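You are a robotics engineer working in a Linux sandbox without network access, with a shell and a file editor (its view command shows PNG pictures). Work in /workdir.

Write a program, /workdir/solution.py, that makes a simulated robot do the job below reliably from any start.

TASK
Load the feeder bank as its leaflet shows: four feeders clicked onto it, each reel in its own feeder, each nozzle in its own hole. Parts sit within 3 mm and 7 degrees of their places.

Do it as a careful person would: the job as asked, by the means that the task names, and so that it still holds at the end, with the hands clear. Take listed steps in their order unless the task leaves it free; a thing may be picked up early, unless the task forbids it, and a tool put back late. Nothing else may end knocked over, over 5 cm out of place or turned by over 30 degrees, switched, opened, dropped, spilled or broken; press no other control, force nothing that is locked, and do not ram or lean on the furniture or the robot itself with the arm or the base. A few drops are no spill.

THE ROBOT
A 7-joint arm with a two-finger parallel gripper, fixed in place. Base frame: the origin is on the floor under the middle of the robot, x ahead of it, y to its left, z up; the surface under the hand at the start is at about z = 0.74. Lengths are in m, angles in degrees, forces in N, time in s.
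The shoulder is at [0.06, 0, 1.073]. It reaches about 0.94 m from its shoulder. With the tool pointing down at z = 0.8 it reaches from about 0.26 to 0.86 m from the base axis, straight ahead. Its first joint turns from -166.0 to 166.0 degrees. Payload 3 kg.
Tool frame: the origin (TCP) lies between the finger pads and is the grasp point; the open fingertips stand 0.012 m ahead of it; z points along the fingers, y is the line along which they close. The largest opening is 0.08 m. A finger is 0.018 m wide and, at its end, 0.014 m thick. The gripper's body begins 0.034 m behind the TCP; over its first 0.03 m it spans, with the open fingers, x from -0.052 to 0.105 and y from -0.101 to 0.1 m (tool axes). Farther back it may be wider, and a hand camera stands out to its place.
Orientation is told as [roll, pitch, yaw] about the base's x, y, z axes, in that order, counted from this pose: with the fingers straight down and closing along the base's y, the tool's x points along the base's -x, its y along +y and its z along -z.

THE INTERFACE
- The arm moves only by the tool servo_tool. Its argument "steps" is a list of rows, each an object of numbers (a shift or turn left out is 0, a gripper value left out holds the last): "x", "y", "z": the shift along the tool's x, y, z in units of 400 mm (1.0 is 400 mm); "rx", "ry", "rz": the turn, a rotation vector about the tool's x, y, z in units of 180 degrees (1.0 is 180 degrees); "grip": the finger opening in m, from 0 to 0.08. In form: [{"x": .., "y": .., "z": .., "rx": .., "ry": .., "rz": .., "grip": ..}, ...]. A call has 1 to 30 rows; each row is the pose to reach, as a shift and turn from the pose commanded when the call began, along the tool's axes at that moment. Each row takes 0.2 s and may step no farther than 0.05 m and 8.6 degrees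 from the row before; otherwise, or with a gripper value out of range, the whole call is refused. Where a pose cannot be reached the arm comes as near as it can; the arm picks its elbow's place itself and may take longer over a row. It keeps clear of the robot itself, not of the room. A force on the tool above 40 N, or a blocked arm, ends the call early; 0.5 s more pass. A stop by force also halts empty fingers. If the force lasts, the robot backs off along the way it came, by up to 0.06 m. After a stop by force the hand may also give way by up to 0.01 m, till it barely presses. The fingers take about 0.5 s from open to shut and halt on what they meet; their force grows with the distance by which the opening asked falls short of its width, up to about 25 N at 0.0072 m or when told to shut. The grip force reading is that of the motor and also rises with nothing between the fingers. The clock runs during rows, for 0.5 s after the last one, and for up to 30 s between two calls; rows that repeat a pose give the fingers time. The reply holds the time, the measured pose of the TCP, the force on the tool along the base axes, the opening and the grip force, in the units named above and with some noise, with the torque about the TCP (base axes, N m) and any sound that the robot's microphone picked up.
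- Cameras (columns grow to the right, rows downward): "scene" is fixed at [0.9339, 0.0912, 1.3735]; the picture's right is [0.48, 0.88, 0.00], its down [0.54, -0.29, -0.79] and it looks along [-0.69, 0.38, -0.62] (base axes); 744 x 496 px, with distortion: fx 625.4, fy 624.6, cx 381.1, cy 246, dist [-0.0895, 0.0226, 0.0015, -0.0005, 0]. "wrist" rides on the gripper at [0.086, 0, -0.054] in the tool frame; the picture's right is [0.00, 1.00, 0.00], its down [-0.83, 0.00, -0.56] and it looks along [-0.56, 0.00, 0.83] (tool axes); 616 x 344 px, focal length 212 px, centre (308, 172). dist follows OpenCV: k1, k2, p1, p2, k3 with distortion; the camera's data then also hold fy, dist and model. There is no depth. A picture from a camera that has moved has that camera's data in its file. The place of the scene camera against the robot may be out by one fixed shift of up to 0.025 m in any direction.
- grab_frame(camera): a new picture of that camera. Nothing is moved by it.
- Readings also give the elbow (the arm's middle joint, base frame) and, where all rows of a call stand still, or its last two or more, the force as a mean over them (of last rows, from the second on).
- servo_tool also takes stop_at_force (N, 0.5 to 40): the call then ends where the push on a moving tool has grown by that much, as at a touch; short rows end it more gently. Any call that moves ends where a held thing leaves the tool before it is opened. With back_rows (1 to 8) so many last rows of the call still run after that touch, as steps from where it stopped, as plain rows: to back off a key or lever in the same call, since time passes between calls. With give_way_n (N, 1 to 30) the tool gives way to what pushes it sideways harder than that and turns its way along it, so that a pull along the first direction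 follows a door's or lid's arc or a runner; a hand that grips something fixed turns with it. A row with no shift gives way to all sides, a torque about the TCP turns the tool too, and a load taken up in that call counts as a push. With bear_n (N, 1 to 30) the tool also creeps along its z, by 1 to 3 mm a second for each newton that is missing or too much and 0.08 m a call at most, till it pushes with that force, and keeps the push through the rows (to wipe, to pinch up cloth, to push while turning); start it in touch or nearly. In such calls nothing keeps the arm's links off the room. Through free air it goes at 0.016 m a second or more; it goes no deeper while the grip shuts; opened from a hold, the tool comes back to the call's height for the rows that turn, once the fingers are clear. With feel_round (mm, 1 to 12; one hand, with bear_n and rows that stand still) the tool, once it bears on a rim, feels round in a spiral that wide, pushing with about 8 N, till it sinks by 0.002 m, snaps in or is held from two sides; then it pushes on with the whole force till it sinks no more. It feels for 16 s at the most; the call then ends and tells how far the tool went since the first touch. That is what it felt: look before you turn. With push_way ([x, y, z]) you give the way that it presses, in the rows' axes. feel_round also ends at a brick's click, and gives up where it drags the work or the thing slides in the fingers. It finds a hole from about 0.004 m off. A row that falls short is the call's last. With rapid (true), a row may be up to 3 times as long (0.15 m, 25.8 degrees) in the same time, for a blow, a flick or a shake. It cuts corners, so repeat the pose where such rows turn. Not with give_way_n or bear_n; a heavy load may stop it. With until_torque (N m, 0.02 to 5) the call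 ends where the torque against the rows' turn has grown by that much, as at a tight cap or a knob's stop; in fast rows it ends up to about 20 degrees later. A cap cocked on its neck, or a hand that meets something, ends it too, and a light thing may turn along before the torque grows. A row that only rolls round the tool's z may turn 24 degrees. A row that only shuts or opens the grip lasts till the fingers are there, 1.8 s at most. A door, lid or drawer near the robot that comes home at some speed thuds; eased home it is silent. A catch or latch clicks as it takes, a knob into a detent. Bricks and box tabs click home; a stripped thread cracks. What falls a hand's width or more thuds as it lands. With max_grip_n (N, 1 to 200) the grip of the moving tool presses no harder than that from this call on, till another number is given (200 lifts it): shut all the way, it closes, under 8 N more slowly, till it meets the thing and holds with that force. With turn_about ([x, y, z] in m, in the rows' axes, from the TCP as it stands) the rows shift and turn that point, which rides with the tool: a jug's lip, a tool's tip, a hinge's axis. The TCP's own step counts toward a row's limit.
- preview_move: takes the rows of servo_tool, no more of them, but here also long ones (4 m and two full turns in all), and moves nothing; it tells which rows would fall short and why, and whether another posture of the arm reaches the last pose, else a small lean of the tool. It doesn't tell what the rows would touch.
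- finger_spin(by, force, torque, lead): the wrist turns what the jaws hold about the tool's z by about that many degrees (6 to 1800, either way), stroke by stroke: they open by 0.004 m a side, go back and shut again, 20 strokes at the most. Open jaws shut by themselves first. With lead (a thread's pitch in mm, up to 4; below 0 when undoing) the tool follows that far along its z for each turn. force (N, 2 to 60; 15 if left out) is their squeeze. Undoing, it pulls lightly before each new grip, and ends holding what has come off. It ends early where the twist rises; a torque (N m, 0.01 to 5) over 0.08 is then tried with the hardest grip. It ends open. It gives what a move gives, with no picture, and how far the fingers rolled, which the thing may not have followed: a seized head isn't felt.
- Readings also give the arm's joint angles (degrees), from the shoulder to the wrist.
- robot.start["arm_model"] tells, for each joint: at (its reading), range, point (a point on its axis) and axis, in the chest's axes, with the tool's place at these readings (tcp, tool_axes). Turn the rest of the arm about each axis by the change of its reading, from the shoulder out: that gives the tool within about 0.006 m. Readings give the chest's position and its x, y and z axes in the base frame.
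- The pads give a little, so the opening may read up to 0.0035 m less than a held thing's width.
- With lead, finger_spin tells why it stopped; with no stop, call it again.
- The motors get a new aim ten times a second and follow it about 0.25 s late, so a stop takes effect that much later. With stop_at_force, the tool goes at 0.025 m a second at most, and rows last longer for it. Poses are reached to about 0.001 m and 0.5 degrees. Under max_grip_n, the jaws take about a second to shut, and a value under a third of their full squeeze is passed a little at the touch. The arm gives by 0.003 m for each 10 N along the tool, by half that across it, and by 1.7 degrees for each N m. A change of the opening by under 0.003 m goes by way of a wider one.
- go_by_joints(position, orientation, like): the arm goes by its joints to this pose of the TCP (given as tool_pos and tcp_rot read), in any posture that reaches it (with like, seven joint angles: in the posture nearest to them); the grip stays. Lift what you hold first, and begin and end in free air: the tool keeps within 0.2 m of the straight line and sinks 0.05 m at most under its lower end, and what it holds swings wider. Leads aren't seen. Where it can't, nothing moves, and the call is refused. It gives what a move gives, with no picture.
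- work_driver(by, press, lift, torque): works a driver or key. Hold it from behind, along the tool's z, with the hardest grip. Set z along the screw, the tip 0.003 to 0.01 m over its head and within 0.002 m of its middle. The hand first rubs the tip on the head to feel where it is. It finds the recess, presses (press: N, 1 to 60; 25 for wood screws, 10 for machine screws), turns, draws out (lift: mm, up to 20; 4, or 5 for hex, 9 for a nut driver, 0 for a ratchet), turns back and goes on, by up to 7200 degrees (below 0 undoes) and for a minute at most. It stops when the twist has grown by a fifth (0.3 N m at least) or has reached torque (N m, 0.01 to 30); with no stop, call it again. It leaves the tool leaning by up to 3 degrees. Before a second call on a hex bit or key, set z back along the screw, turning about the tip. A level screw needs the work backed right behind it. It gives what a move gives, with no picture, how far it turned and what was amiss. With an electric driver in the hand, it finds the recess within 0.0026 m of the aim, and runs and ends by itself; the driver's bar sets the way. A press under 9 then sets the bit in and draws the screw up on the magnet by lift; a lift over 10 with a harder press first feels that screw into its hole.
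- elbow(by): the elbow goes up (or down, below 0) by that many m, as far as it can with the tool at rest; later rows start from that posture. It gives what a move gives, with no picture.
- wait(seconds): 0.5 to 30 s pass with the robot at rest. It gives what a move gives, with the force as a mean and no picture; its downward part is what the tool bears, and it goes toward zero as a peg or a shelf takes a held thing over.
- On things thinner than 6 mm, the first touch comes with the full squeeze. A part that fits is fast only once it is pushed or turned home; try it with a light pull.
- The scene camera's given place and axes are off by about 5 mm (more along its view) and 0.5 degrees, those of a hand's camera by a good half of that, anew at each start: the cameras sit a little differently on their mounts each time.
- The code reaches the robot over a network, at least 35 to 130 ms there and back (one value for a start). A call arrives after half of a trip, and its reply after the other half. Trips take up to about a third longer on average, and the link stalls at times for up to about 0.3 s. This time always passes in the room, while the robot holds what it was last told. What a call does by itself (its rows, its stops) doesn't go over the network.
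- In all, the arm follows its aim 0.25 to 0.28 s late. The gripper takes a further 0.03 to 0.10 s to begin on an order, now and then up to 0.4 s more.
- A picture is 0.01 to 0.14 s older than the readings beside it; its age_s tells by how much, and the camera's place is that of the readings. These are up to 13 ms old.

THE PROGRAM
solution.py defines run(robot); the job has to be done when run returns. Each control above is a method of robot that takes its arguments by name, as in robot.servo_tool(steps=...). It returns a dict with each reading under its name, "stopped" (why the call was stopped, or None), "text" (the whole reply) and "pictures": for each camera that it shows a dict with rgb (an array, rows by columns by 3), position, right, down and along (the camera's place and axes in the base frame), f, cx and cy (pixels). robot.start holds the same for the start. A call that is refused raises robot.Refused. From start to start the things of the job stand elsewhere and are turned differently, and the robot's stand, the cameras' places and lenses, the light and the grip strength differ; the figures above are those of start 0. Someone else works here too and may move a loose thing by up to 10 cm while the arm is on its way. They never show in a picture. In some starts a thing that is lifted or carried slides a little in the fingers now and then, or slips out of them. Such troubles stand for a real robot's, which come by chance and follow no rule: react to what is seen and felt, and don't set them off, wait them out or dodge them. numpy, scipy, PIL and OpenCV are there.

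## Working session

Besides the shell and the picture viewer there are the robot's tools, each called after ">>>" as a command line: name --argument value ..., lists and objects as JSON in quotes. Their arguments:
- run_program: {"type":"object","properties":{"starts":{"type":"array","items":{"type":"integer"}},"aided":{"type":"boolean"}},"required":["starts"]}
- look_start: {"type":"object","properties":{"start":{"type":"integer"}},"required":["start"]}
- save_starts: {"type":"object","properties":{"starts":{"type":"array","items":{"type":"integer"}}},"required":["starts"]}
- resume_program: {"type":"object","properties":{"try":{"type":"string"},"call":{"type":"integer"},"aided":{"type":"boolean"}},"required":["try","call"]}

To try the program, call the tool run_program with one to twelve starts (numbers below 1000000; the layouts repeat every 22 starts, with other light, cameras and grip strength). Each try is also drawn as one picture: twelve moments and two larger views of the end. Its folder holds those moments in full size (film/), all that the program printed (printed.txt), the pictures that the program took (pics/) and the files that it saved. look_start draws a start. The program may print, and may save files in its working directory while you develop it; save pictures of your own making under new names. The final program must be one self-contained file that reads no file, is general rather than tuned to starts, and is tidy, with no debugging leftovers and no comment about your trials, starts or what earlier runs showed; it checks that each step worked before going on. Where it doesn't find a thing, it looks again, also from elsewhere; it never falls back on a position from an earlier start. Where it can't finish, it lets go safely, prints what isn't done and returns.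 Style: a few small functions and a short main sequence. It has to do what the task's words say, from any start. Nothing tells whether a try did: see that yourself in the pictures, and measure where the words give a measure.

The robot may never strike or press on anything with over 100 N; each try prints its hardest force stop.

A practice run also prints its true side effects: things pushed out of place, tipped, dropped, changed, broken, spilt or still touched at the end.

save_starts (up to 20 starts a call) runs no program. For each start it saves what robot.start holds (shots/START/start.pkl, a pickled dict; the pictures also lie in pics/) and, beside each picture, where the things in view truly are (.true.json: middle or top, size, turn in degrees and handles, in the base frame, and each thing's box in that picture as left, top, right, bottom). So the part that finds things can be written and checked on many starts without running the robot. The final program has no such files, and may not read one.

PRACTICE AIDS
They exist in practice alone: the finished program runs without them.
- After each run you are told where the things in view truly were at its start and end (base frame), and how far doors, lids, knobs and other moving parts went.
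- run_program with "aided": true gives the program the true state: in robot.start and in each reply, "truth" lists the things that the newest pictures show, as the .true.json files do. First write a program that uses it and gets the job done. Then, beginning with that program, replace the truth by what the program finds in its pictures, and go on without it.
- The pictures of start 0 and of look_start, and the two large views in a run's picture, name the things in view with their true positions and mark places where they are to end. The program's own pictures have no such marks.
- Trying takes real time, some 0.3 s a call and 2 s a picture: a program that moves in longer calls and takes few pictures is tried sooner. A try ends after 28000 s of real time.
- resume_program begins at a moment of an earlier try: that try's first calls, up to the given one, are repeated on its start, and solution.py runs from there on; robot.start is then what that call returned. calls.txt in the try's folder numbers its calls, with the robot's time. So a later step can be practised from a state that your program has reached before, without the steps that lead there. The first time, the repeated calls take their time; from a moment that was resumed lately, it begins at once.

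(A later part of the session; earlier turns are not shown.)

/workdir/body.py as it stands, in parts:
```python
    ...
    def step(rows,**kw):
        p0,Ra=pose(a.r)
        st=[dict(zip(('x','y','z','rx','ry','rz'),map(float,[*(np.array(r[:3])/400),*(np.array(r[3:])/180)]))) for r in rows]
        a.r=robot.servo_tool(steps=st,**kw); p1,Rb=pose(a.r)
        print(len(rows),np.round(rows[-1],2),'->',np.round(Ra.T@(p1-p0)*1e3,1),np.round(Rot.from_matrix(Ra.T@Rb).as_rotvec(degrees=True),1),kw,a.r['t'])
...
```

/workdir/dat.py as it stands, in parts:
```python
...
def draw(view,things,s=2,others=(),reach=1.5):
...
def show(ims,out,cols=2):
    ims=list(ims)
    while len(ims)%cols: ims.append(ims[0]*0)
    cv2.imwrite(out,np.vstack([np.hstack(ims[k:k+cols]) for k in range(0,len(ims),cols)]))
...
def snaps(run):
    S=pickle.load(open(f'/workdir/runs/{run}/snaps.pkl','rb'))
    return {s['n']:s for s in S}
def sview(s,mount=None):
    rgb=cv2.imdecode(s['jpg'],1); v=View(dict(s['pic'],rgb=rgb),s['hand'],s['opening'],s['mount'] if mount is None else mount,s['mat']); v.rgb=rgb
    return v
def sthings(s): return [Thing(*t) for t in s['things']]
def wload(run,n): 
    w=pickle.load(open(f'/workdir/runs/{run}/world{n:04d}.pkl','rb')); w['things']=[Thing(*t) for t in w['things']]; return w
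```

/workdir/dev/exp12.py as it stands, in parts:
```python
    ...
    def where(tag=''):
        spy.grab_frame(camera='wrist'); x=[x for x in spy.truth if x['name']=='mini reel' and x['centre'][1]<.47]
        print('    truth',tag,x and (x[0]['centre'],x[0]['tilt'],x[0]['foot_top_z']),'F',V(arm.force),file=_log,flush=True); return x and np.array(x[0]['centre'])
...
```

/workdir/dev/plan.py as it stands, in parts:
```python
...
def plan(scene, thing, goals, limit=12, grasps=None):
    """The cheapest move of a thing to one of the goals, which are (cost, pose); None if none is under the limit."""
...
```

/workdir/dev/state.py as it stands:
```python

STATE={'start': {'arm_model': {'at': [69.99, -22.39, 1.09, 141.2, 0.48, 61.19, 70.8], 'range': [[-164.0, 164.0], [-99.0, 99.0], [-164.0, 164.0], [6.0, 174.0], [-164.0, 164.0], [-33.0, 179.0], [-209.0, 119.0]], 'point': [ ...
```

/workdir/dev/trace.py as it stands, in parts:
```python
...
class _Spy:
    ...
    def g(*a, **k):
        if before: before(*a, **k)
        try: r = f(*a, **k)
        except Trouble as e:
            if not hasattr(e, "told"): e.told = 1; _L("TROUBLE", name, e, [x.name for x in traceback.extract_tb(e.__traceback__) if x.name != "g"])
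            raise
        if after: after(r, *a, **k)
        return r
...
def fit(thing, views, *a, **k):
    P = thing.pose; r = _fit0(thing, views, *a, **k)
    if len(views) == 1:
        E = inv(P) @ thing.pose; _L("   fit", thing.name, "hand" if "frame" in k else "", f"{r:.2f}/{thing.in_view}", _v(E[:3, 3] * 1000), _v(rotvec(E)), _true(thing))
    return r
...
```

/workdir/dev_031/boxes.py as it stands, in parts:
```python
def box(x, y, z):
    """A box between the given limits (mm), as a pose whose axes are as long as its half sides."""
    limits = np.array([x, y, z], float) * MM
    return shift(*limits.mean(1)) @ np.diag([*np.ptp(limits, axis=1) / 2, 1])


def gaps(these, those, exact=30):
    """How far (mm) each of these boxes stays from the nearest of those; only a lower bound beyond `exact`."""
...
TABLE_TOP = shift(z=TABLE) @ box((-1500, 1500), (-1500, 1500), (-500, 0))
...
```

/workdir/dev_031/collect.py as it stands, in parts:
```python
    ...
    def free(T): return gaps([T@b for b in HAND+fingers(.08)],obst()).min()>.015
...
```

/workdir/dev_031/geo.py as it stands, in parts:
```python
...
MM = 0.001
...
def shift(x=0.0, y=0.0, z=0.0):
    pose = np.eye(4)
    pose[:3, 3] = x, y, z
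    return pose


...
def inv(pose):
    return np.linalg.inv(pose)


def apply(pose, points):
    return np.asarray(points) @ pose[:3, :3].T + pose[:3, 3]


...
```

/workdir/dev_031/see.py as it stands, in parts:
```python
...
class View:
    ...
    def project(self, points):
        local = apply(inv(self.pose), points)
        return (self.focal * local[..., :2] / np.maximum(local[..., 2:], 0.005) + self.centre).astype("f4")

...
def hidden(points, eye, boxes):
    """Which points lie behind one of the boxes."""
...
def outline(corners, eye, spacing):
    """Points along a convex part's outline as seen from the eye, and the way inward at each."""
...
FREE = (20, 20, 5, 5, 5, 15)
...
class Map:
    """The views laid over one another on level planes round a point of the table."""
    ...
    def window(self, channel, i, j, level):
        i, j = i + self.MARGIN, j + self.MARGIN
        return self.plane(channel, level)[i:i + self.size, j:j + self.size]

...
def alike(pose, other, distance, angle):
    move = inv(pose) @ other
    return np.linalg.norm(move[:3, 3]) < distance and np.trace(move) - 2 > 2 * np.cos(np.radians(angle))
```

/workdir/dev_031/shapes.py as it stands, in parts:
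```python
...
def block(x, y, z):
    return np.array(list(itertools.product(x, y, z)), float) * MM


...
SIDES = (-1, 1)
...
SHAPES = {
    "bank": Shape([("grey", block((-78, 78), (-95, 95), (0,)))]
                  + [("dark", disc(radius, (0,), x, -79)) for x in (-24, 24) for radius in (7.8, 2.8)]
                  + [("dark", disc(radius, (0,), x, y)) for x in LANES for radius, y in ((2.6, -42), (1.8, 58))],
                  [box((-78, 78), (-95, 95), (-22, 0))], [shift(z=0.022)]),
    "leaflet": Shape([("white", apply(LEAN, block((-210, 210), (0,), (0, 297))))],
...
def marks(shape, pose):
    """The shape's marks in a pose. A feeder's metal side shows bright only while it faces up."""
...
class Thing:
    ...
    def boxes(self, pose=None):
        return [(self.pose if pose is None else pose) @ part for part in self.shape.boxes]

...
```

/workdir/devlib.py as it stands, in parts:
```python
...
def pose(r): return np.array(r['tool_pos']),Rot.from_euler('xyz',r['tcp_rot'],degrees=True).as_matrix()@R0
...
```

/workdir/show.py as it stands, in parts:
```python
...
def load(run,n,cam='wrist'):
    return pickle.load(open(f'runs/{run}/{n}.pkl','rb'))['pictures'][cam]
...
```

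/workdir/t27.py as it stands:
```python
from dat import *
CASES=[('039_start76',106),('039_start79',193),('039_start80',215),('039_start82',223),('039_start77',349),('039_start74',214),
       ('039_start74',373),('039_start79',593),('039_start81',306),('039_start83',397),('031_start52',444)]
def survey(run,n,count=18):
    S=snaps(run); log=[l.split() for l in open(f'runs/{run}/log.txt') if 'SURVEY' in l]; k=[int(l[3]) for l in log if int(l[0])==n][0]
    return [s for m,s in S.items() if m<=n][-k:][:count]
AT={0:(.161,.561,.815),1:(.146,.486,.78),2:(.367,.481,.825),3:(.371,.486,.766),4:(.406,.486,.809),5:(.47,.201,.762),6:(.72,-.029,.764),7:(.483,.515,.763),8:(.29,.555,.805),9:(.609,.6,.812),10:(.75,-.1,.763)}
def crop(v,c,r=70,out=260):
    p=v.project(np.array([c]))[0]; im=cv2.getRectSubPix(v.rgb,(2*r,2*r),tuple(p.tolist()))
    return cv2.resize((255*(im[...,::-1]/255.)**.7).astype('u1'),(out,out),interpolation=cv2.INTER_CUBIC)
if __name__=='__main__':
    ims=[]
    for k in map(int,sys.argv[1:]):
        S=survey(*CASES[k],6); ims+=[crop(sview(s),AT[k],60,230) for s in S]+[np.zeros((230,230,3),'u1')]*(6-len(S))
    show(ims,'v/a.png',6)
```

View /workdir/v/a.png

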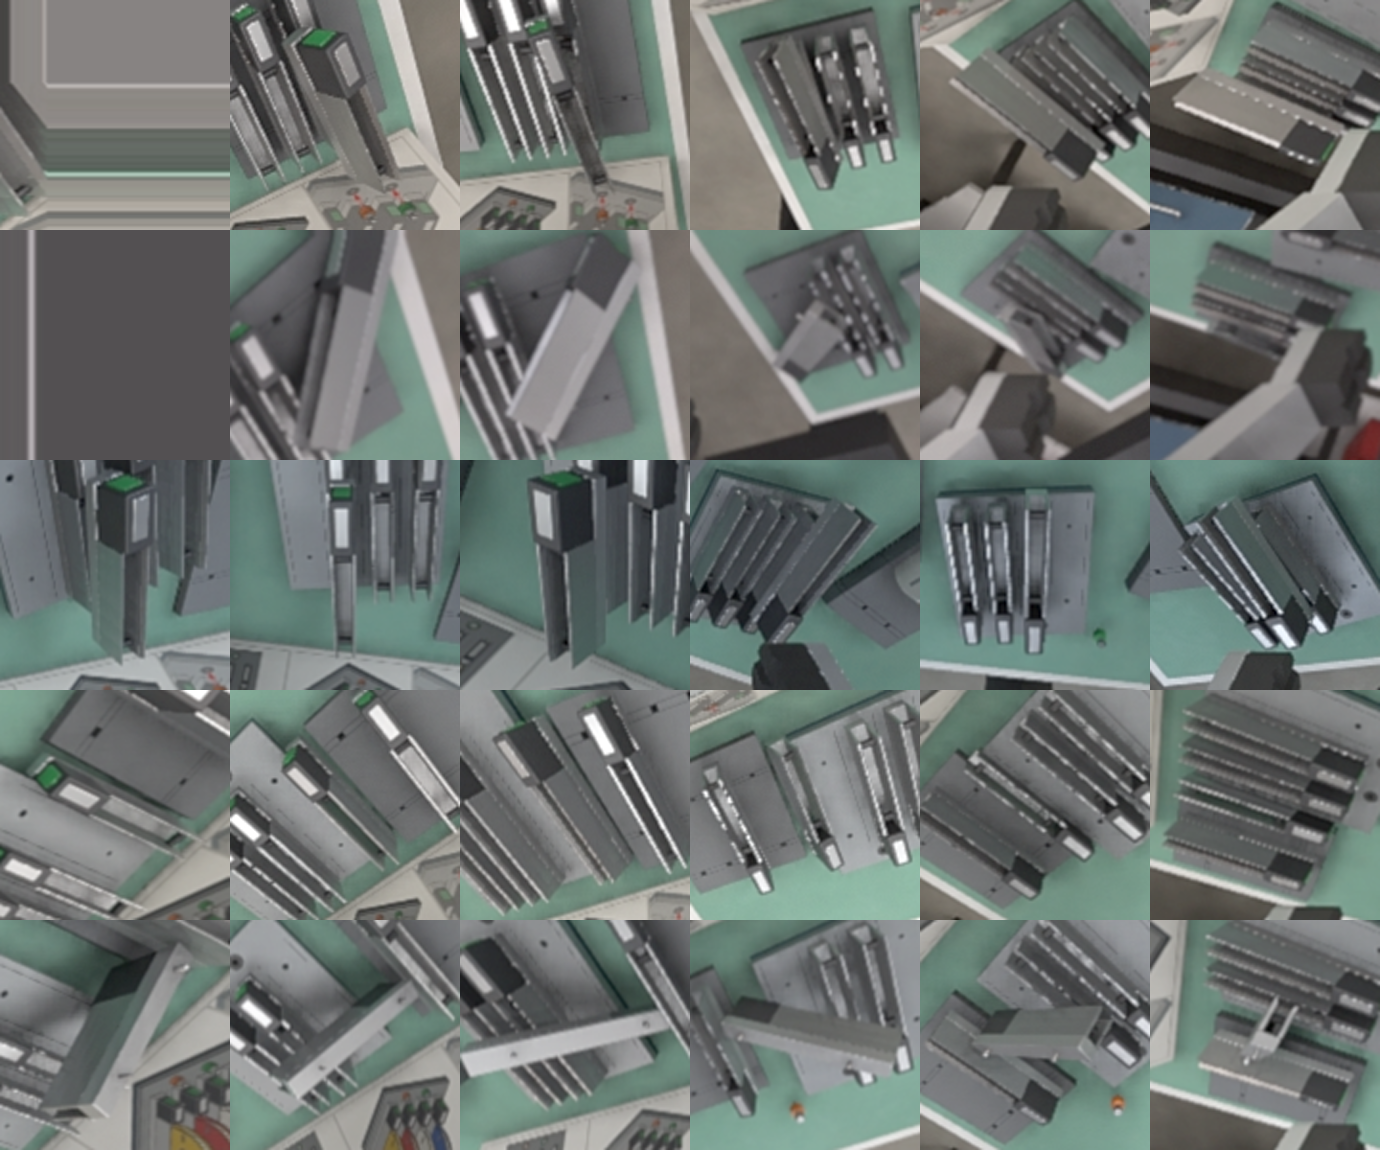

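```bash
cd /workdir; grep -h "odd\|red reel" runs/031_start52/log.txt | head -3; python3 - <<'E'
from t27 import *
S=survey(*CASES[10]); print([t for t in S[1]['truth'] if t['name']=='mini reel' and t['tilt']>10])
S=survey(*CASES[0]); print([t for t in S[1]['truth'] if t['name']=='tape feeder' and t['tilt']>10])
E
python3 t27.py 6 7 8 9 10
```

```text
 408  507.1 MOUNT red reel cost 0.1 w11 g[0 0 41] lean 0/0 to [634 34 824] cpu113
 412  511.7    fit red reel  0.59/63 [0.4 0.3 0.0] [0.0 0.0 -0.5] TRUE[0.2 -0.3 0.0] yaw-16.0 tilt1
 423  523.5 TROUBLE mount the red reel is not between the fingers ['mount', 'bring', 'travel', 'creep', 'jump', 'note']
[{'name': 'mini reel', 'centre': [0.705, -0.067, 0.763], 'size': [0.011, 0.1, 0.1], 'yaw': 164.0, 'tilt': 110, 'foot_top_z': [0.738, 0.787]}]
[{'name': 'tape feeder', 'centre': [0.161, 0.561, 0.815], 'size': [0.018, 0.152, 0.054], 'yaw': 5.0, 'tilt': 16, 'foot_top_z': [0.781, 0.849]}]
```

View /workdir/v/a.png

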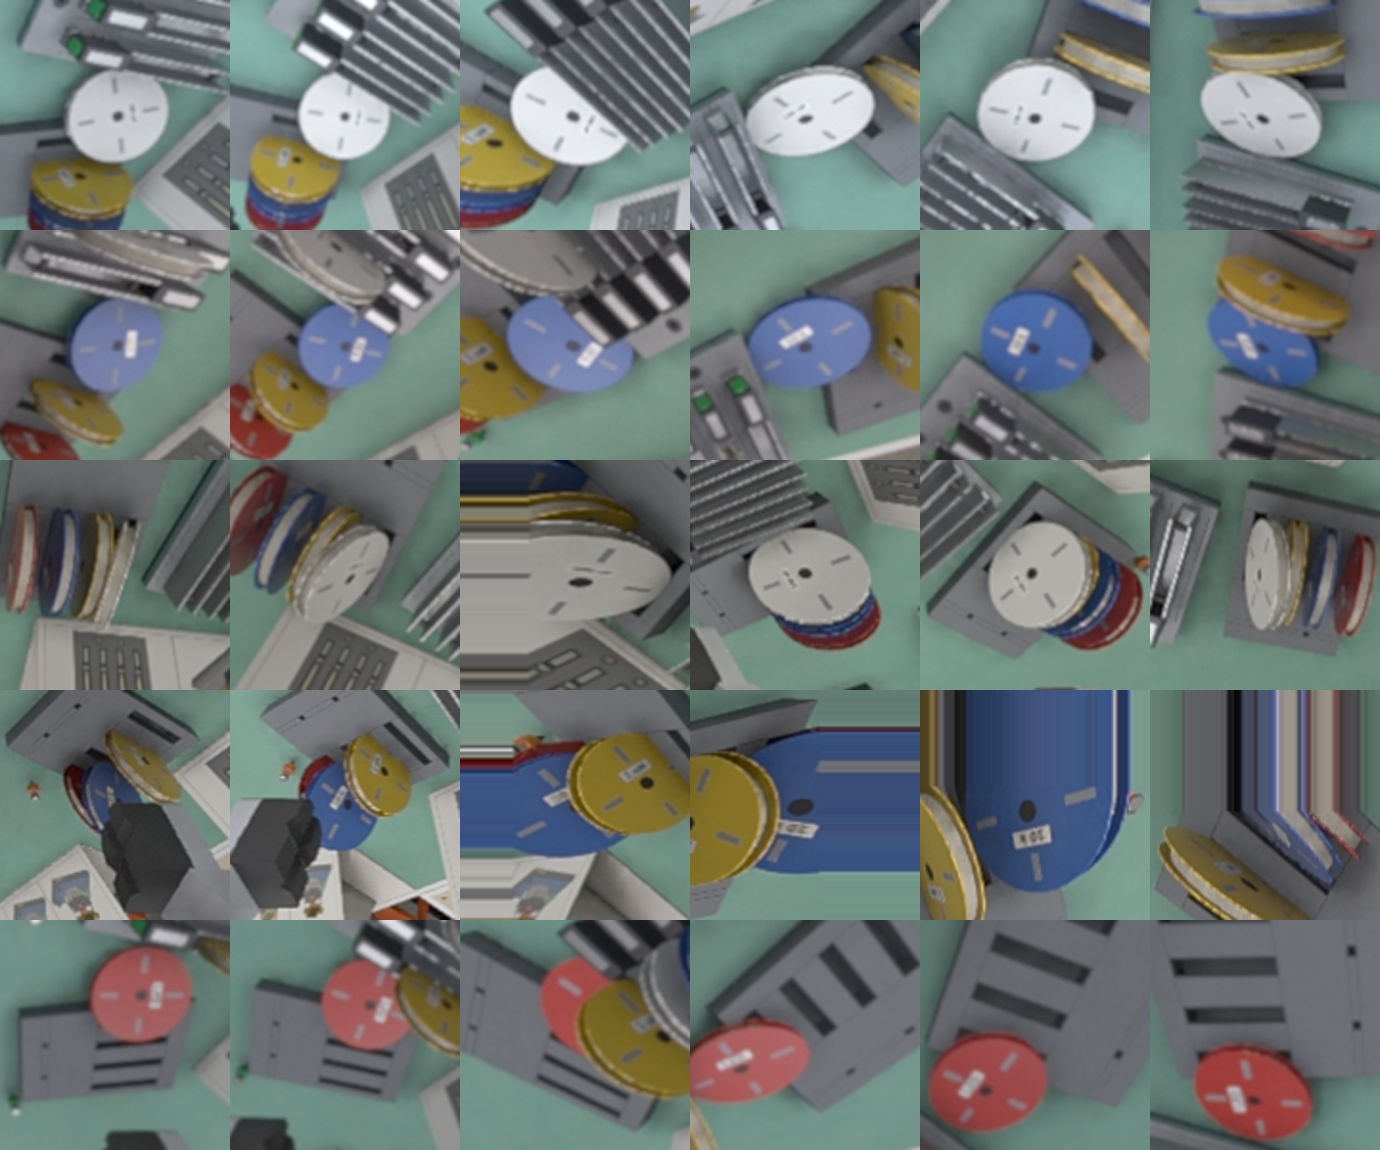

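```bash
cd /workdir; cat > t28.py <<'E'
from dat import *
out=[]
for run in ['039_start76','039_start78','039_start80','039_start82']:
    best={}
    for s in snaps(run).values():
        if not s['things']: continue
        v=sview(s)
        for t in sthings(s):
            if t.name!='feeder': continue
            e=apply(inv(t.pose),v.pose[:3,3])
            for face,c,n in (('end',(0,-.076,.03),(0,-1,0)),('side',(.009,-.05,.025),(1,0,0)),('top',(0,-.05,.046),(0,0,1))):
                d=e-c; p=v.project(apply(t.pose,[c]))[0]; q=d@n/np.linalg.norm(d)**2
                if 40<p[0]<576 and 40<p[1]<250 and not hidden(apply(t.pose,[c]),v.pose[:3,3],[b for o in sthings(s) if not np.allclose(o.pose,t.pose) for b in o.boxes()])[0] and q>best.get(face,(0,))[0] and any(np.linalg.norm(x['centre']-apply(t.pose,[0,0,.019]))<.002 for x in s['truth']): best[face]=(q,v,t)
    for face,(q,v,t) in sorted(best.items()):
        u,w=np.mgrid[0:300,0:300][::-1]/5.
        P={'end':(u-30,0*u-75.5,55-w),'side':(0*u+8.7,u-85,55-w),'top':(u-30,w-85,0*u+46)}[face]
        im=cv2.remap(v.rgb,v.project(apply(t.pose,np.stack(P,-1)*MM)),None,cv2.INTER_CUBIC); im=(255*(im[...,::-1]/255.)**.7).astype('u1').copy()
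        im[25::50,::6]=(0,0,255) if face!='top' else im[25::50,::6]; 
        if face=='top': im[25::50,::6]=(0,0,255)
        im[::6,(25 if face=='side' else 0)::50]=(0,0,255)
        out.append(im)
show(out,'v/a.png',6)
E
python3 t28.py
```

```text
(no output)
```

View /workdir/v/a.png

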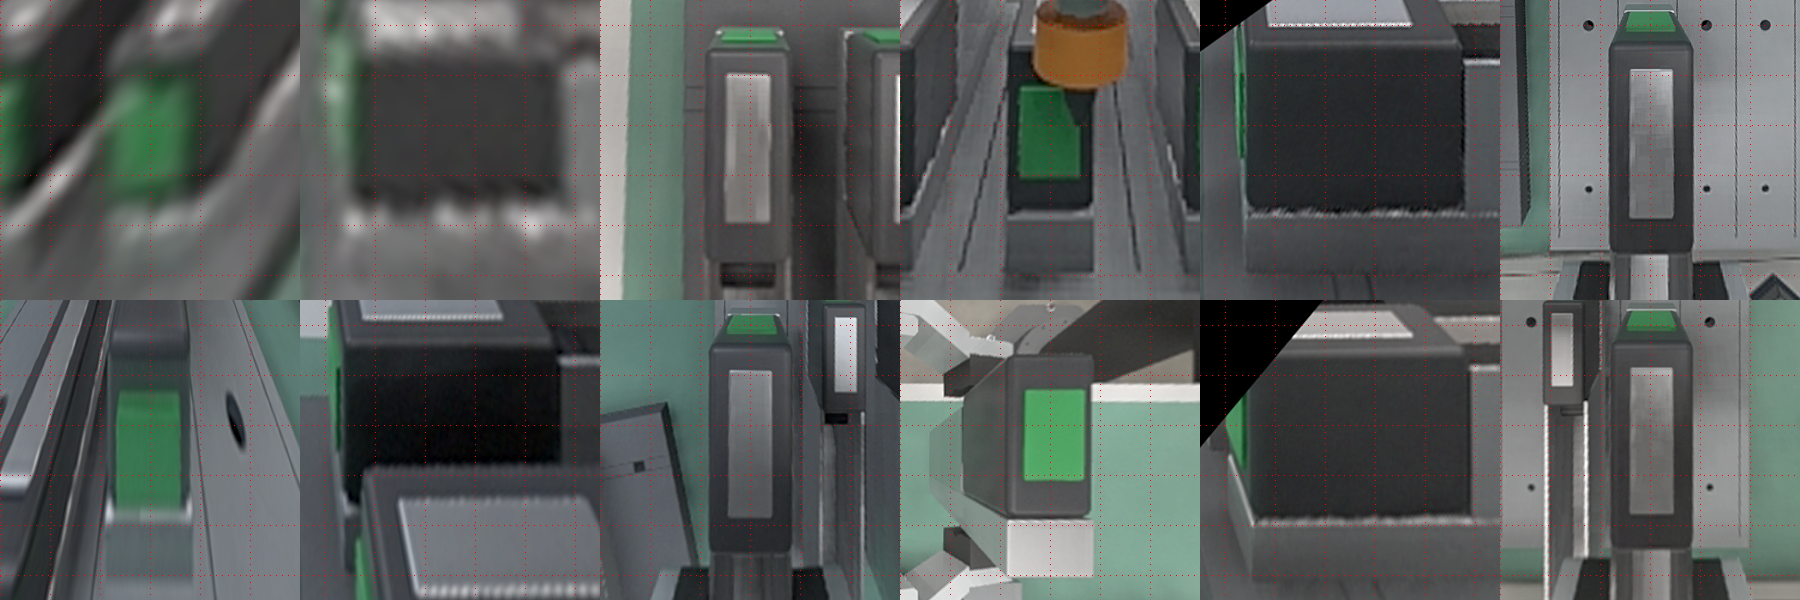

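```bash
cd /workdir; cat > t29.py <<'E'
from t27 import *
NAMES=['feeder']*6+['white reel','blue reel','white reel','blue reel','red reel']
AT[10]=(.705,-.067,.763); CASES[9]=('039_start83',423)
def case(k,count=6):
    run,n=CASES[k]; S=survey(run,n,count); w=wload(run,n); name=NAMES[k]; key='tape feeder' if name=='feeder' else 'mini reel'
    T=[t for s in S for t in s['truth'] if t['name']==key]; tr=min(T,key=lambda t:np.linalg.norm(np.subtract(t['centre'],AT[k])))
    def real(t):
        if t.name!=name: return True
        c=apply(t.pose,[0,0,.019 if name=='feeder' else 0]); return any(np.linalg.norm(c-x['centre'])<.004 and x['centre']!=tr['centre'] and np.linalg.norm(np.subtract(x['centre'],tr['centre']))>.005 for x in T)
    return name,[sview(s) for s in S],[t for t in w['things'] if real(t)],tr
def report(t,tr):
    c=apply(t.pose,[0,0,.019 if t.name=='feeder' else 0]); tilt=np.degrees(np.arccos(t.pose[2,2])) if t.name=='feeder' else np.degrees(np.arcsin(abs(t.pose[2,0])))
    return f"err{np.round((c-tr['centre'])*1000,1)} tilt {tilt:.0f}/{tr['tilt']}"
FACES=[("dark",block((-8.4,8.4),(-75.5,-32.7),(12.5,45.5))),("light",block((-4.5,4.5),(-71.2,-41),(46,))),("green",block((-6,6),(-76.3,),(19,37.5)))]+[("edge",block((s*9,),(-74.5,76),(0,44.5))) for s in SIDES]
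def probes(marks,boxes,wide):
    eyes=Rotation.random(150,0).apply([0,0,.35]); P=[];C=[]
    for eye in eyes:
        pairs,names=[],[]
        for channel,corners in marks:
            points,inward=outline(corners,eye,(8 if channel!='edge' else 16)*MM)
            depth=np.minimum(((corners.mean(0)-points)*inward).sum(1,keepdims=True),wide)
            seen=~hidden(points+depth*inward*.5,eye,boxes)&(depth[:,0]>1.2*MM)
            pairs+=list(np.stack([points+depth*inward,points-wide*inward],1)[seen]); names+=[channel]*seen.sum()
        if len(names)<2: pairs,names=[np.zeros((2,3))],[marks[0][0]]
        ch=np.linspace(0,len(names)-1,40).astype(int); P.append(np.array(pairs)[ch]); C.append(np.array(names)[ch])
    return eyes,np.array(P,'f4'),np.array(C)
def score(poses,views,pr):
    eyes,P,C=pr; total=np.zeros(len(poses)); chans=list(np.unique(C)); idx=np.searchsorted(chans,C); free=C=='edge'
    for v in views:
        local=(inv(v.pose)@poses).astype('f4'); k=(-np.einsum('nij,ni->nj',local[:,:3,:3],local[:,:3,3])@eyes.T).argmax(1)
        p=P[k].reshape(len(k),-1,3)@local[:,:3,:3].swapaxes(1,2)+local[:,None,:3,3]
        uv=(v.focal*p[...,:2]/p[...,2:]+v.centre).astype('f4'); uv[...,1]=np.clip(uv[...,1],-1,340)+344*np.repeat(idx[k],2,1)
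        im=np.vstack([v.images['light' if c=='edge' else c] for c in chans]); val=cv2.remap(im,uv,None,cv2.INTER_LINEAR,borderValue=np.nan)
        d=val[:,::2]-val[:,1::2]; d=np.where(free[k],np.abs(d)-.25,d); total+=np.nansum(np.clip(d,-.35,.7),1)
    return total/len(views)/40
def anchors(views,things,channel,size,count):
    bank=[t for t in things if t.name=='bank'][0]; m=Map(views,bank.pose[:2,3],.46); lev=np.arange(1,40,2)
    vol=np.array([cv2.GaussianBlur(p,(0,0),size/2/m.CELL)-cv2.GaussianBlur(p,(0,0),size*1.5/m.CELL) for p in (m.window(channel,0,0,l) for l in lev)])
    from scipy import ndimage
    pk=np.argwhere((vol==ndimage.maximum_filter(vol,(1,5,5)))&m.reachable); pk=pk[np.argsort(-vol[tuple(pk.T)])[:2000]]
    pts=m.corner+np.c_[pk[:,1:],lev[pk[:,0]]]*m.CELL
    ok=gaps([shift(*p)@box((-1,1),(-1,1),(-1,1)) for p in pts],[b for t in things for b in t.boxes()]+[TABLE_TOP])>2
    return pts[ok][:count]
def search(name,views,things,verbose=None):
    shape=SHAPES[name]; rng=np.random.default_rng(0); solid=[t.boxes()[0] for t in things]+[TABLE_TOP]; bulk=[b for t in things for b in t.boxes()]+[TABLE_TOP]
    ch,size,at,mk=('dark',.014,shift(0,.054,-.029),FACES) if name=='feeder' else (name.split()[0],.035,np.eye(4),shape.marks)
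    A=anchors(views,things,ch,size,120); chains=np.array([shift(*p) for p in A])
    if verbose is not None: d=np.linalg.norm(A-verbose,axis=1); print('  anchor rank',np.nonzero(d<(.07 if name=='feeder' else .02))[0][:8])
    for keep,tries,mm,deg,wide in ((120,250,4,180,7),(60,100,5,20,7),(30,150,4,10,5),(15,200,3,5,3.5),(8,200,1.5,2.5,3)):
        pr=probes(mk,shape.boxes,wide*MM); step=np.tile(np.eye(4),(len(chains),tries,1,1))
        step[:,1:,:3,:3]=Rotation.from_rotvec(rng.normal(0,deg,(len(chains)*(tries-1),3)),degrees=True).as_matrix().reshape(len(chains),-1,3,3); step[:,1:,:3,3]=rng.normal(0,mm*MM,(len(chains),tries-1,3))
        T=(chains[:,None]@step).reshape(-1,4,4); g=gaps(T@at@shape.boxes[0],solid,12); s=np.full(len(T),-1.); ok=(g>-2*wide)
        s[ok]=score(T[ok]@at,views,pr)-np.maximum(-g[ok]-2,0)*.01
        s=s.reshape(len(chains),-1); best=T.reshape(len(chains),-1,4,4)[range(len(chains)),s.argmax(1)]; order=np.argsort(-s.max(1))[:keep]; chains=best[order]; sc=s.max(1)[order]
    return chains@at,sc
if __name__=='__main__':
    ims=[]
    for k in map(int,sys.argv[2:]):
        name,views,things,tr=case(k,int(sys.argv[1])); t0=time.time(); poses,sc=search(name,views,things,tr['centre']); print(k,name,len(views),f'{time.time()-t0:.0f}s')
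        for P,s in list(zip(poses,sc))[:8:2]:
            t=Thing(name,P); a=report(t,tr); fit(t,views,[b for x in things for b in x.boxes()],FREE,5); print(f'   {s:.3f}',a,f'| fit {t.support:.2f}',report(t,tr))
E
python3 t29.py 6 0 1 2 3 4 5 6 7 8 9 10
```

```text
  anchor rank [115]
0 feeder 6 5s
   0.297 err[ 36.7 -41.5   6.2] tilt 131/16 | fit 0.18 err[ 41.5 -41.3   6. ] tilt 130/16
   0.255 err[389.9 -35.9  55.1] tilt 122/16 | fit 0.14 err[391.1 -38.   50.4] tilt 123/16
   0.210 err[374.6 -32.9   7.8] tilt 71/16 | fit 0.16 err[374.6 -36.    6.8] tilt 72/16
   0.195 err[118.7 167.9  14.5] tilt 123/16 | fit 0.19 err[116.8 165.5  14.6] tilt 125/16
  anchor rank [88 89 91 98]
1 feeder 6 5s
   0.304 err[-1.2  0.8  4.9] tilt 84/73 | fit 0.42 err[-0.8  0.  -1.4] tilt 76/73
   0.252 err[409.3  12.6  70.4] tilt 165/73 | fit 0.14 err[407.3  10.6  74.6] tilt 166/73
   0.238 err[416.9  24.4  64.3] tilt 39/73 | fit 0.15 err[419.8  23.4  63.6] tilt 39/73
   0.203 err[ 19.1 328.6  71.8] tilt 122/73 | fit 0.21 err[ 23.1 335.7  73.4] tilt 124/73
  anchor rank []
2 feeder 6 4s
   0.280 err[ 384.8 -359.2  -12.4] tilt 72/2 | fit 0.40 err[ 385.7 -356.8  -16.6] tilt 73/2
   0.254 err[ 386.3 -386.1  -20.3] tilt 114/2 | fit 0.30 err[ 385.4 -384.3  -23. ] tilt 114/2
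   0.221 err[ 396.3 -349.8    9.1] tilt 109/2 | fit 0.28 err[ 389.3 -348.6    3.6] tilt 105/2
   0.208 err[ 398.3 -400.3  -17.4] tilt 106/2 | fit 0.28 err[ 398.5 -400.7  -19.6] tilt 106/2
  anchor rank [27 52 57]
3 feeder 6 7s
   0.446 err[1.3 3.1 6.8] tilt 166/15 | fit 0.41 err[ 3.9  0.  14.5] tilt 163/15
   0.337 err[85.6 -7.6 44.9] tilt 12/15 | fit 0.26 err[ 85.6 -10.9  43.8] tilt 12/15
   0.277 err[52.  89.9 95.2] tilt 62/15 | fit 0.17 err[51.6 90.9 96.6] tilt 61/15
   0.228 err[ 26.4 108.8  78.5] tilt 123/15 | fit 0.15 err[ 26.3 109.1  79.1] tilt 124/15
  anchor rank [69 85]
4 feeder 6 6s
   0.308 err[-14.   15.4   7.5] tilt 116/144 | fit 0.19 err[-10.2  15.7  11.8] tilt 118/144
   0.252 err[ 53.4 -22.2  10.1] tilt 157/144 | fit 0.18 err[ 54.5 -19.8  10.3] tilt 164/144
   0.245 err[ 33.7 125.2  90.2] tilt 105/144 | fit 0.21 err[ 32.2 125.5  89.1] tilt 106/144
   0.225 err[268.6  -6.5  27.5] tilt 87/144 | fit 0.21 err[265.3  -3.5  28.6] tilt 88/144
  anchor rank []
5 feeder 6 6s
   0.154 err[ -31.1 -241.3  135.6] tilt 148/90 | fit 0.19 err[ -31.7 -245.4  135.5] tilt 149/90
   0.142 err[-78.3 -53.6  72.7] tilt 108/90 | fit 0.19 err[-74.7 -58.7  74.9] tilt 102/90
   0.138 err[ -33.4 -278.   127.3] tilt 151/90 | fit 0.12 err[ -34.4 -274.9  130. ] tilt 151/90
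   0.132 err[-189.9  -48.    23.7] tilt 132/90 | fit 0.25 err[-196.3  -45.7   25.1] tilt 139/90
  anchor rank [ 2  4  7  9 10 12]
6 white reel 6 4s
   0.528 err[1.3 0.1 1.8] tilt 71/112 | fit 0.73 err[ 0.6 -0.2  1.4] tilt 70/112
   0.525 err[ 1.4 -0.6 -0.3] tilt 71/112 | fit 0.72 err[ 0.6 -0.2  1.3] tilt 70/112
   0.518 err[ 1.8 -1.   0.7] tilt 72/112 | fit 0.74 err[ 0.6 -0.2  1.4] tilt 70/112
   0.512 err[ 1.3 -0.7  1.7] tilt 70/112 | fit 0.74 err[ 0.6 -0.2  1.4] tilt 70/112
  anchor rank [7 8]
7 blue reel 6 5s
   0.514 err[ 2.1 -0.5  0.1] tilt 76/109 | fit 0.67 err[ 1.8 -0.4  0.7] tilt 74/109
   0.508 err[2.3 0.5 0.2] tilt 74/109 | fit 0.67 err[ 1.9 -0.7  0.4] tilt 74/109
   0.505 err[ 1.8 -0.4  0.4] tilt 78/109 | fit 0.67 err[ 2.2 -0.8  0.7] tilt 75/109
   0.498 err[ 1.9 -0.9  0.7] tilt 72/109 | fit 0.67 err[ 1.7 -0.5  0.5] tilt 73/109
  anchor rank [10 12 13 14 15 18]
8 white reel 6 5s
   0.491 err[-0.1 -0.1  2.3] tilt 21/20 | fit 0.67 err[-1.  -0.2  0.7] tilt 22/20
   0.481 err[-0.1  0.9  0.5] tilt 24/20 | fit 0.67 err[-1.  -0.2  0.6] tilt 22/20
   0.468 err[-1.   0.8  3.7] tilt 22/20 | fit 0.68 err[-1.  -0.1  0.7] tilt 22/20
   0.455 err[-0.8  1.2  1.9] tilt 23/20 | fit 0.68 err[-1.  -0.2  0.7] tilt 22/20
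  anchor rank []
9 blue reel 6 4s
   0.150 err[ 4.6 -0.1  9.5] tilt 73/17 | fit 0.32 err[6.5 0.3 6.5] tilt 73/17
   0.127 err[ 24.  -14.4 -33.6] tilt 67/17 | fit 0.24 err[ 23.2 -15.  -34.8] tilt 68/17
   0.115 err[ 4.8  5.5 22.4] tilt 72/17 | fit 0.33 err[ 5.5  4.1 24. ] tilt 71/17
   0.084 err[-10.1  -3.3  37.9] tilt 35/17 | fit 0.23 err[-10.1  -1.6  38.2] tilt 35/17
  anchor rank []
10 red reel 6 5s
   0.457 err[ 2.5 -0.9 -0.3] tilt 73/110 | fit 0.62 err[ 1.  -0.9 -0.4] tilt 70/110
   0.441 err[ 2.7 -0.8  0.1] tilt 69/110 | fit 0.60 err[ 1.1 -1.  -0.2] tilt 70/110
   0.400 err[ 4.3 -3.2 -4.7] tilt 62/110 | fit 0.59 err[ 1.2 -1.  -0.4] tilt 69/110
   0.230 err[ 2.6 -9.4  0.4] tilt 26/110 | fit 0.28 err[ 3.2 -9.  -3.4] tilt 29/110
```

```bash
cd /workdir; cat > t30.py <<'E'
from t29 import *
ims=[]; TR={}
for k in range(6):
    name,views,things,tr=case(k,18); rng=np.random.default_rng(0); R=Rotation.random(200000,1).as_matrix(); R=R[np.abs(np.degrees(np.arccos(R[:,2,2]))-tr['tilt'])<2.5][:6000]
    T=np.tile(np.eye(4),(len(R),1,1)); T[:,:3,:3]=R; T[:,:3,3]=tr['centre']; T=T@shift(z=-.019)
    s=score(T,views,probes(FACES,SHAPES[name].boxes,.004)); best=[]
    for P in T[np.argsort(-s)[:4]]:
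        t=Thing(name,P); fit(t,views,[b for x in things for b in x.boxes()],(2,2,2,5,5,5),5); best.append(t)
    t=max(best,key=lambda t:score(t.pose[None],views,probes(FACES,SHAPES[name].boxes,.003))[0]); TR[k]=t.pose
    print(k,report(t,tr),f'{t.support:.2f}',[round(score(t.pose[None],V,probes(FACES,SHAPES[name].boxes,w*MM))[0],2) for w in(7,3) for V in (views[:6],views)],gaps(t.boxes(),[b for x in things for b in x.boxes()]+[TABLE_TOP]),t.pose[2,:3])
    A=anchors(views[:6],things,'dark',.014,2000); d=np.linalg.norm(A-apply(t.pose,[0,-.054,.029]),axis=1); print('    ',np.nonzero(d<.012)[0][:5],len(A))
    for v in views[1:4]:
        im=draw(v,[t],3,things); p=v.project(np.array([tr['centre']]))[0]*3; ims.append(cv2.getRectSubPix(im,(330,330),tuple(p.tolist())))
pickle.dump(TR,open('v/TR.pkl','wb')); show(ims,'v/a.png',6)
name,views,things,tr=case(9); print(tr,[(t.name,t.pose[:3,3]) for t in things if t.kind=='reel']); print(anchors(views,things,'blue',.035,10))
E
python3 t30.py
```

```text
0 err[ 0.  -0.1 -1.5] tilt 14/16 0.52 [np.float64(0.4), np.float64(0.31), np.float64(0.43), np.float64(0.33)] [ 6.63 17.28 10.38 19.36] [ 0.23 -0.08  0.97]
     [339 689] 1851
1 err[-0.9 -0.1 -1.4] tilt 75/73 0.46 [np.float64(0.31), np.float64(0.32), np.float64(0.32), np.float64(0.31)] [-2.99 -0.93  8.8  28.89] [-0.9   0.36  0.26]
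     [88 89 91] 1688
2 err[-0.4  0.3 -0.9] tilt 3/2 0.55 [np.float64(0.42), np.float64(0.38), np.float64(0.48), np.float64(0.39)] [-2.91 12.47 -5.98 -3.49] [-0.01 -0.05  1.  ]
     [195 413] 1738
3 err[-0.1 -0.7 -0.5] tilt 13/15 0.54 [np.float64(0.46), np.float64(0.38), np.float64(0.45), np.float64(0.37)] [-0.15  0.35 -0.21 -2.36] [-0.22 -0.02  0.97]
     [ 52 193] 1711
4 err[-0.7  0.7  0.4] tilt 144/144 0.37 [np.float64(0.48), np.float64(0.43), np.float64(0.48), np.float64(0.4)] [-2.84 -0.3  32.39 40.57] [ 0.16  0.57 -0.81]
     [ 85 121] 1689
5 err[-0.1 -0.6 -0.2] tilt 90/90 0.57 [np.float64(0.28), np.float64(0.27), np.float64(0.36), np.float64(0.34)] [12.27 12.82 18.84 19.48] [-1.    0.01  0.01]
     [454 569] 1726
{'name': 'mini reel', 'centre': [0.609, 0.6, 0.812], 'size': [0.011, 0.1, 0.1], 'yaw': -4.0, 'tilt': 17, 'foot_top_z': [0.763, 0.862]} [('white reel', array([0.35, 0.57, 0.82])), ('yellow reel', array([0.55, 0.6 , 0.79])), ('red reel', array([0.63, 0.6 , 0.79]))]
[[0.64 0.63 0.81]
 [0.65 0.63 0.81]
 [0.66 0.64 0.8 ]
 [0.61 0.61 0.84]
 [0.67 0.65 0.8 ]
 [0.61 0.61 0.84]
 [0.68 0.65 0.79]
 [0.61 0.6  0.85]
 [0.68 0.66 0.79]
 [0.6  0.6  0.86]]
```

View /workdir/v/a.png

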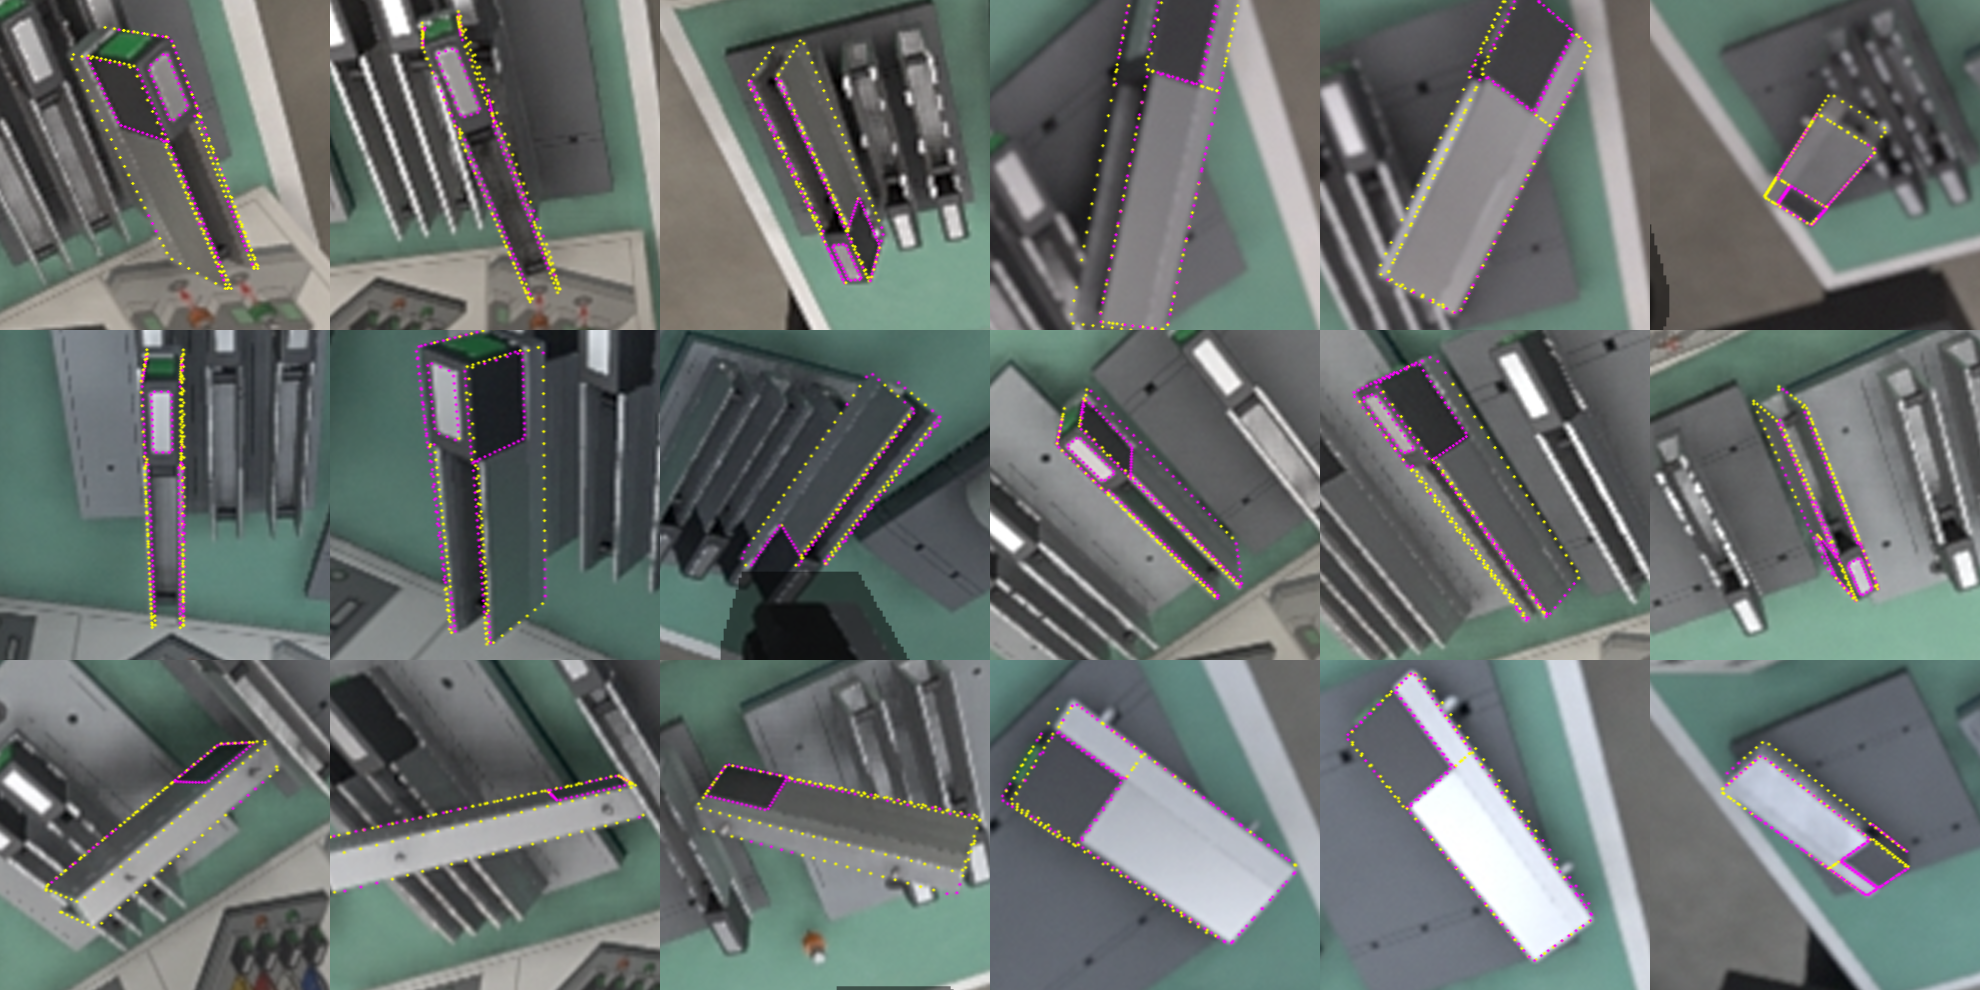

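```bash
cd /workdir; cat > t31.py <<'E'
from t29 import *
from scipy import ndimage
TR=pickle.load(open('v/TR.pkl','rb'))
def anchors(m,things,channel,size,count):
    lev=np.arange(1,40,2); s=size/m.CELL
    vol=np.array([cv2.GaussianBlur(p,(0,0),s/2)-cv2.GaussianBlur(p,(0,0),s*1.5) for p in (m.window(channel,0,0,l) for l in lev)])
    pk=np.argwhere((vol==ndimage.maximum_filter(vol,(1,3,3)))&m.reachable); pk=pk[np.argsort(-vol[tuple(pk.T)])[:5*count]]
    pts=m.corner+np.c_[pk[:,1:],lev[pk[:,0]]]*m.CELL
    ok=gaps([shift(*p)@box((-1,1),(-1,1),(-1,1)) for p in pts],[b for t in things for b in t.boxes()]+[TABLE_TOP])>3
    return pts[ok][:count]
PR={}
def search(name,views,things,seed,plan,m,truth=None):
    shape=SHAPES[name]; rng=np.random.default_rng(seed); solid=[t.boxes()[0] for t in things]+[TABLE_TOP]
    ch,size,at,mk=('dark',.014,shift(0,.054,-.029),FACES) if name=='feeder' else (name.split()[0],.025,np.eye(4),shape.marks)
    chains=np.array([shift(*p) for p in anchors(m,things,ch,size,plan[0][0])]); chains[:,:3,:3]=Rotation.random(len(chains),rng).as_matrix(); tr=[]
    for keep,tries,lo,hi,wide in plan:
        chains=chains[:keep]
        if (name,wide) not in PR: PR[name,wide]=probes(mk,shape.boxes,wide*MM)
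        n=len(chains)*tries; step=np.tile(np.eye(4),(n,1,1)); sc=np.exp(rng.uniform(np.log(lo),np.log(hi),(n,1))); sc[::tries]=0
        step[:,:3,:3]=Rotation.from_rotvec(sc*rng.normal(size=(n,3)),degrees=True).as_matrix(); step[:,:3,3]=np.minimum(sc/2,size*250)*MM*rng.normal(size=(n,3))
        T=np.repeat(chains,tries,0)@step; s=np.concatenate([score(T[k:k+4000]@at,views,PR[name,wide]) for k in range(0,n,4000)]).reshape(-1,tries)
        best=T.reshape(-1,tries,4,4)[range(len(chains)),s.argmax(1)]; s=s.max(1)+np.minimum(gaps(best@at@shape.boxes[0],solid)+wide,0)*.02
        order=np.argsort(-s); chains=best[order]; s=s[order]
        if truth is not None: tr.append([i for i,c in enumerate(chains) if alike(c,truth@inv(at),.012,25)][:3])
    return chains@at,s,tr
PLANS={'a':[(400,150,60,120,7),(200,150,8,120,7),(100,150,5,120,7),(50,200,4,120,6),(25,200,3,120,5),(12,300,2,20,4),(8,300,1,8,3)],
 'b':[(600,60,60,120,7),(400,60,15,120,7),(250,60,8,90,7),(160,60,6,90,7),(100,80,5,90,6),(60,100,4,90,6),(40,100,3,90,5),(25,150,2,120,4),(12,300,2,120,4),(8,300,1,8,3)]}
if __name__=='__main__':
    for k in map(int,sys.argv[3:]):
        name,views,things,tr=case(k,int(sys.argv[1])); bank=[t for t in things if t.name=='bank'][0]; m=Map(views,bank.pose[:2,3],.46)
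        for seed in range(2):
            t0=time.time(); poses,sc,trace=search(name,views,things,seed,PLANS[sys.argv[2]],m,TR.get(k)); t=Thing(name,poses[0]); fit(t,views,[b for x in things for b in x.boxes()],FREE,5)
            print(k,f'{time.time()-t0:.0f}s {sc[0]:.2f} {t.support:.2f}',report(t,tr),trace)
E
export OMP_NUM_THREADS=1; (python3 t31.py 6 a 0 1 2 3 4 5 9 > v/o1.txt &  python3 t31.py 6 b 0 1 2 3 4 5 9 > v/o2.txt; wait); cat v/o1.txt v/o2.txt
```

```text
0 10s 0.39 0.39 err[5.2 1.1 0.8] tilt 26/16 [[], [], [], [], [], [], [0]]
0 7s 0.33 0.20 err[ 53.8 -20.7  24.9] tilt 72/16 [[], [], [], [], [], [], []]
1 9s 0.33 0.15 err[415.3  24.5  64.4] tilt 104/73 [[], [], [], [], [], [], []]
1 8s 0.29 0.20 err[428.7  34.1  61.7] tilt 62/73 [[], [], [], [], [], [], []]
2 9s 0.26 0.21 err[ 399.9 -382.   -23.9] tilt 156/2 [[], [], [], [], [], [], []]
2 6s 0.41 0.28 err[ 1.7  0.5 19.6] tilt 175/2 [[], [], [], [], [], [], []]
3 7s 0.48 0.30 err[ 2.7  0.8 -2.5] tilt 160/15 [[], [], [], [], [], [], []]
3 6s 0.27 0.18 err[86.  98.9 64. ] tilt 76/15 [[], [], [], [], [], [], []]
4 9s 0.48 0.38 err[-0.3  0.7  0.2] tilt 144/144 [[0], [1], [1], [1], [1], [0], [0]]
4 6s 0.25 0.14 err[ 87.3 123.3  81.2] tilt 101/144 [[], [], [], [], [], [], []]
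5 7s 0.27 0.21 err[ 349.8 -252.   123.4] tilt 66/90 [[], [], [], [], [], [], []]
5 8s 0.26 0.16 err[ 312.5 -273.5   80.9] tilt 132/90 [[], [], [], [], [], [], []]
9 10s 0.15 0.33 err[ 8.9 -0.4  7.4] tilt 80/17 []
9 7s 0.15 0.35 err[5.9 0.5 6.7] tilt 72/17 []
0 9s 0.31 0.19 err[ 40.9 -24.4   4.1] tilt 105/16 [[], [], [], [], [], [], [], [], [], []]
0 7s 0.30 0.19 err[ 25.4 -35.4  -6.9] tilt 107/16 [[], [], [], [], [], [], [], [], [], []]
1 8s 0.32 0.18 err[425.1  22.5  45.4] tilt 96/73 [[], [], [], [], [], [], [], [], [], []]
1 7s 0.28 0.13 err[387.9 -11.5  69.7] tilt 160/73 [[], [], [], [], [], [], [], [], [], []]
2 7s 0.36 0.26 err[-2.1  2.8 13.8] tilt 161/2 [[], [], [], [], [], [], [], [], [], []]
2 5s 0.38 0.29 err[ 0.2  0.6 10.6] tilt 166/2 [[], [], [], [], [], [], [], [], [], []]
3 7s 0.37 0.28 err[ 3.7 -4.5  4.9] tilt 162/15 [[], [], [], [], [], [], [], [], [], []]
3 6s 0.38 0.38 err[-0.4  1.5  9.6] tilt 15/15 [[], [], [], [2], [], [], [], [], [], [0]]
4 7s 0.31 0.20 err[  4.2 -22.4   6.4] tilt 125/144 [[], [0], [], [], [], [], [], [4], [5], [4]]
4 6s 0.35 0.13 err[  0.4 -42.   14.2] tilt 84/144 [[], [32], [0], [], [], [], [], [], [], []]
5 8s 0.24 0.15 err[ 354.3 -237.   101. ] tilt 65/90 [[], [], [], [], [], [], [], [], [], []]
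5 7s 0.27 0.16 err[ 334.4 -226.9   50.8] tilt 142/90 [[], [], [], [], [], [], [], [], [], []]
9 8s 0.22 0.75 err[-1.  -0.  -0.1] tilt 17/17 []
9 7s 0.22 0.75 err[-0.9 -0.  -0.2] tilt 17/17 []/workdir/t29.py:32: RuntimeWarning: divide by zero encountered in divide
  uv=(v.focal*p[...,:2]/p[...,2:]+v.centre).astype('f4'); uv[...,1]=np.clip(uv[...,1],-1,340)+344*np.repeat(idx[k],2,1)
```

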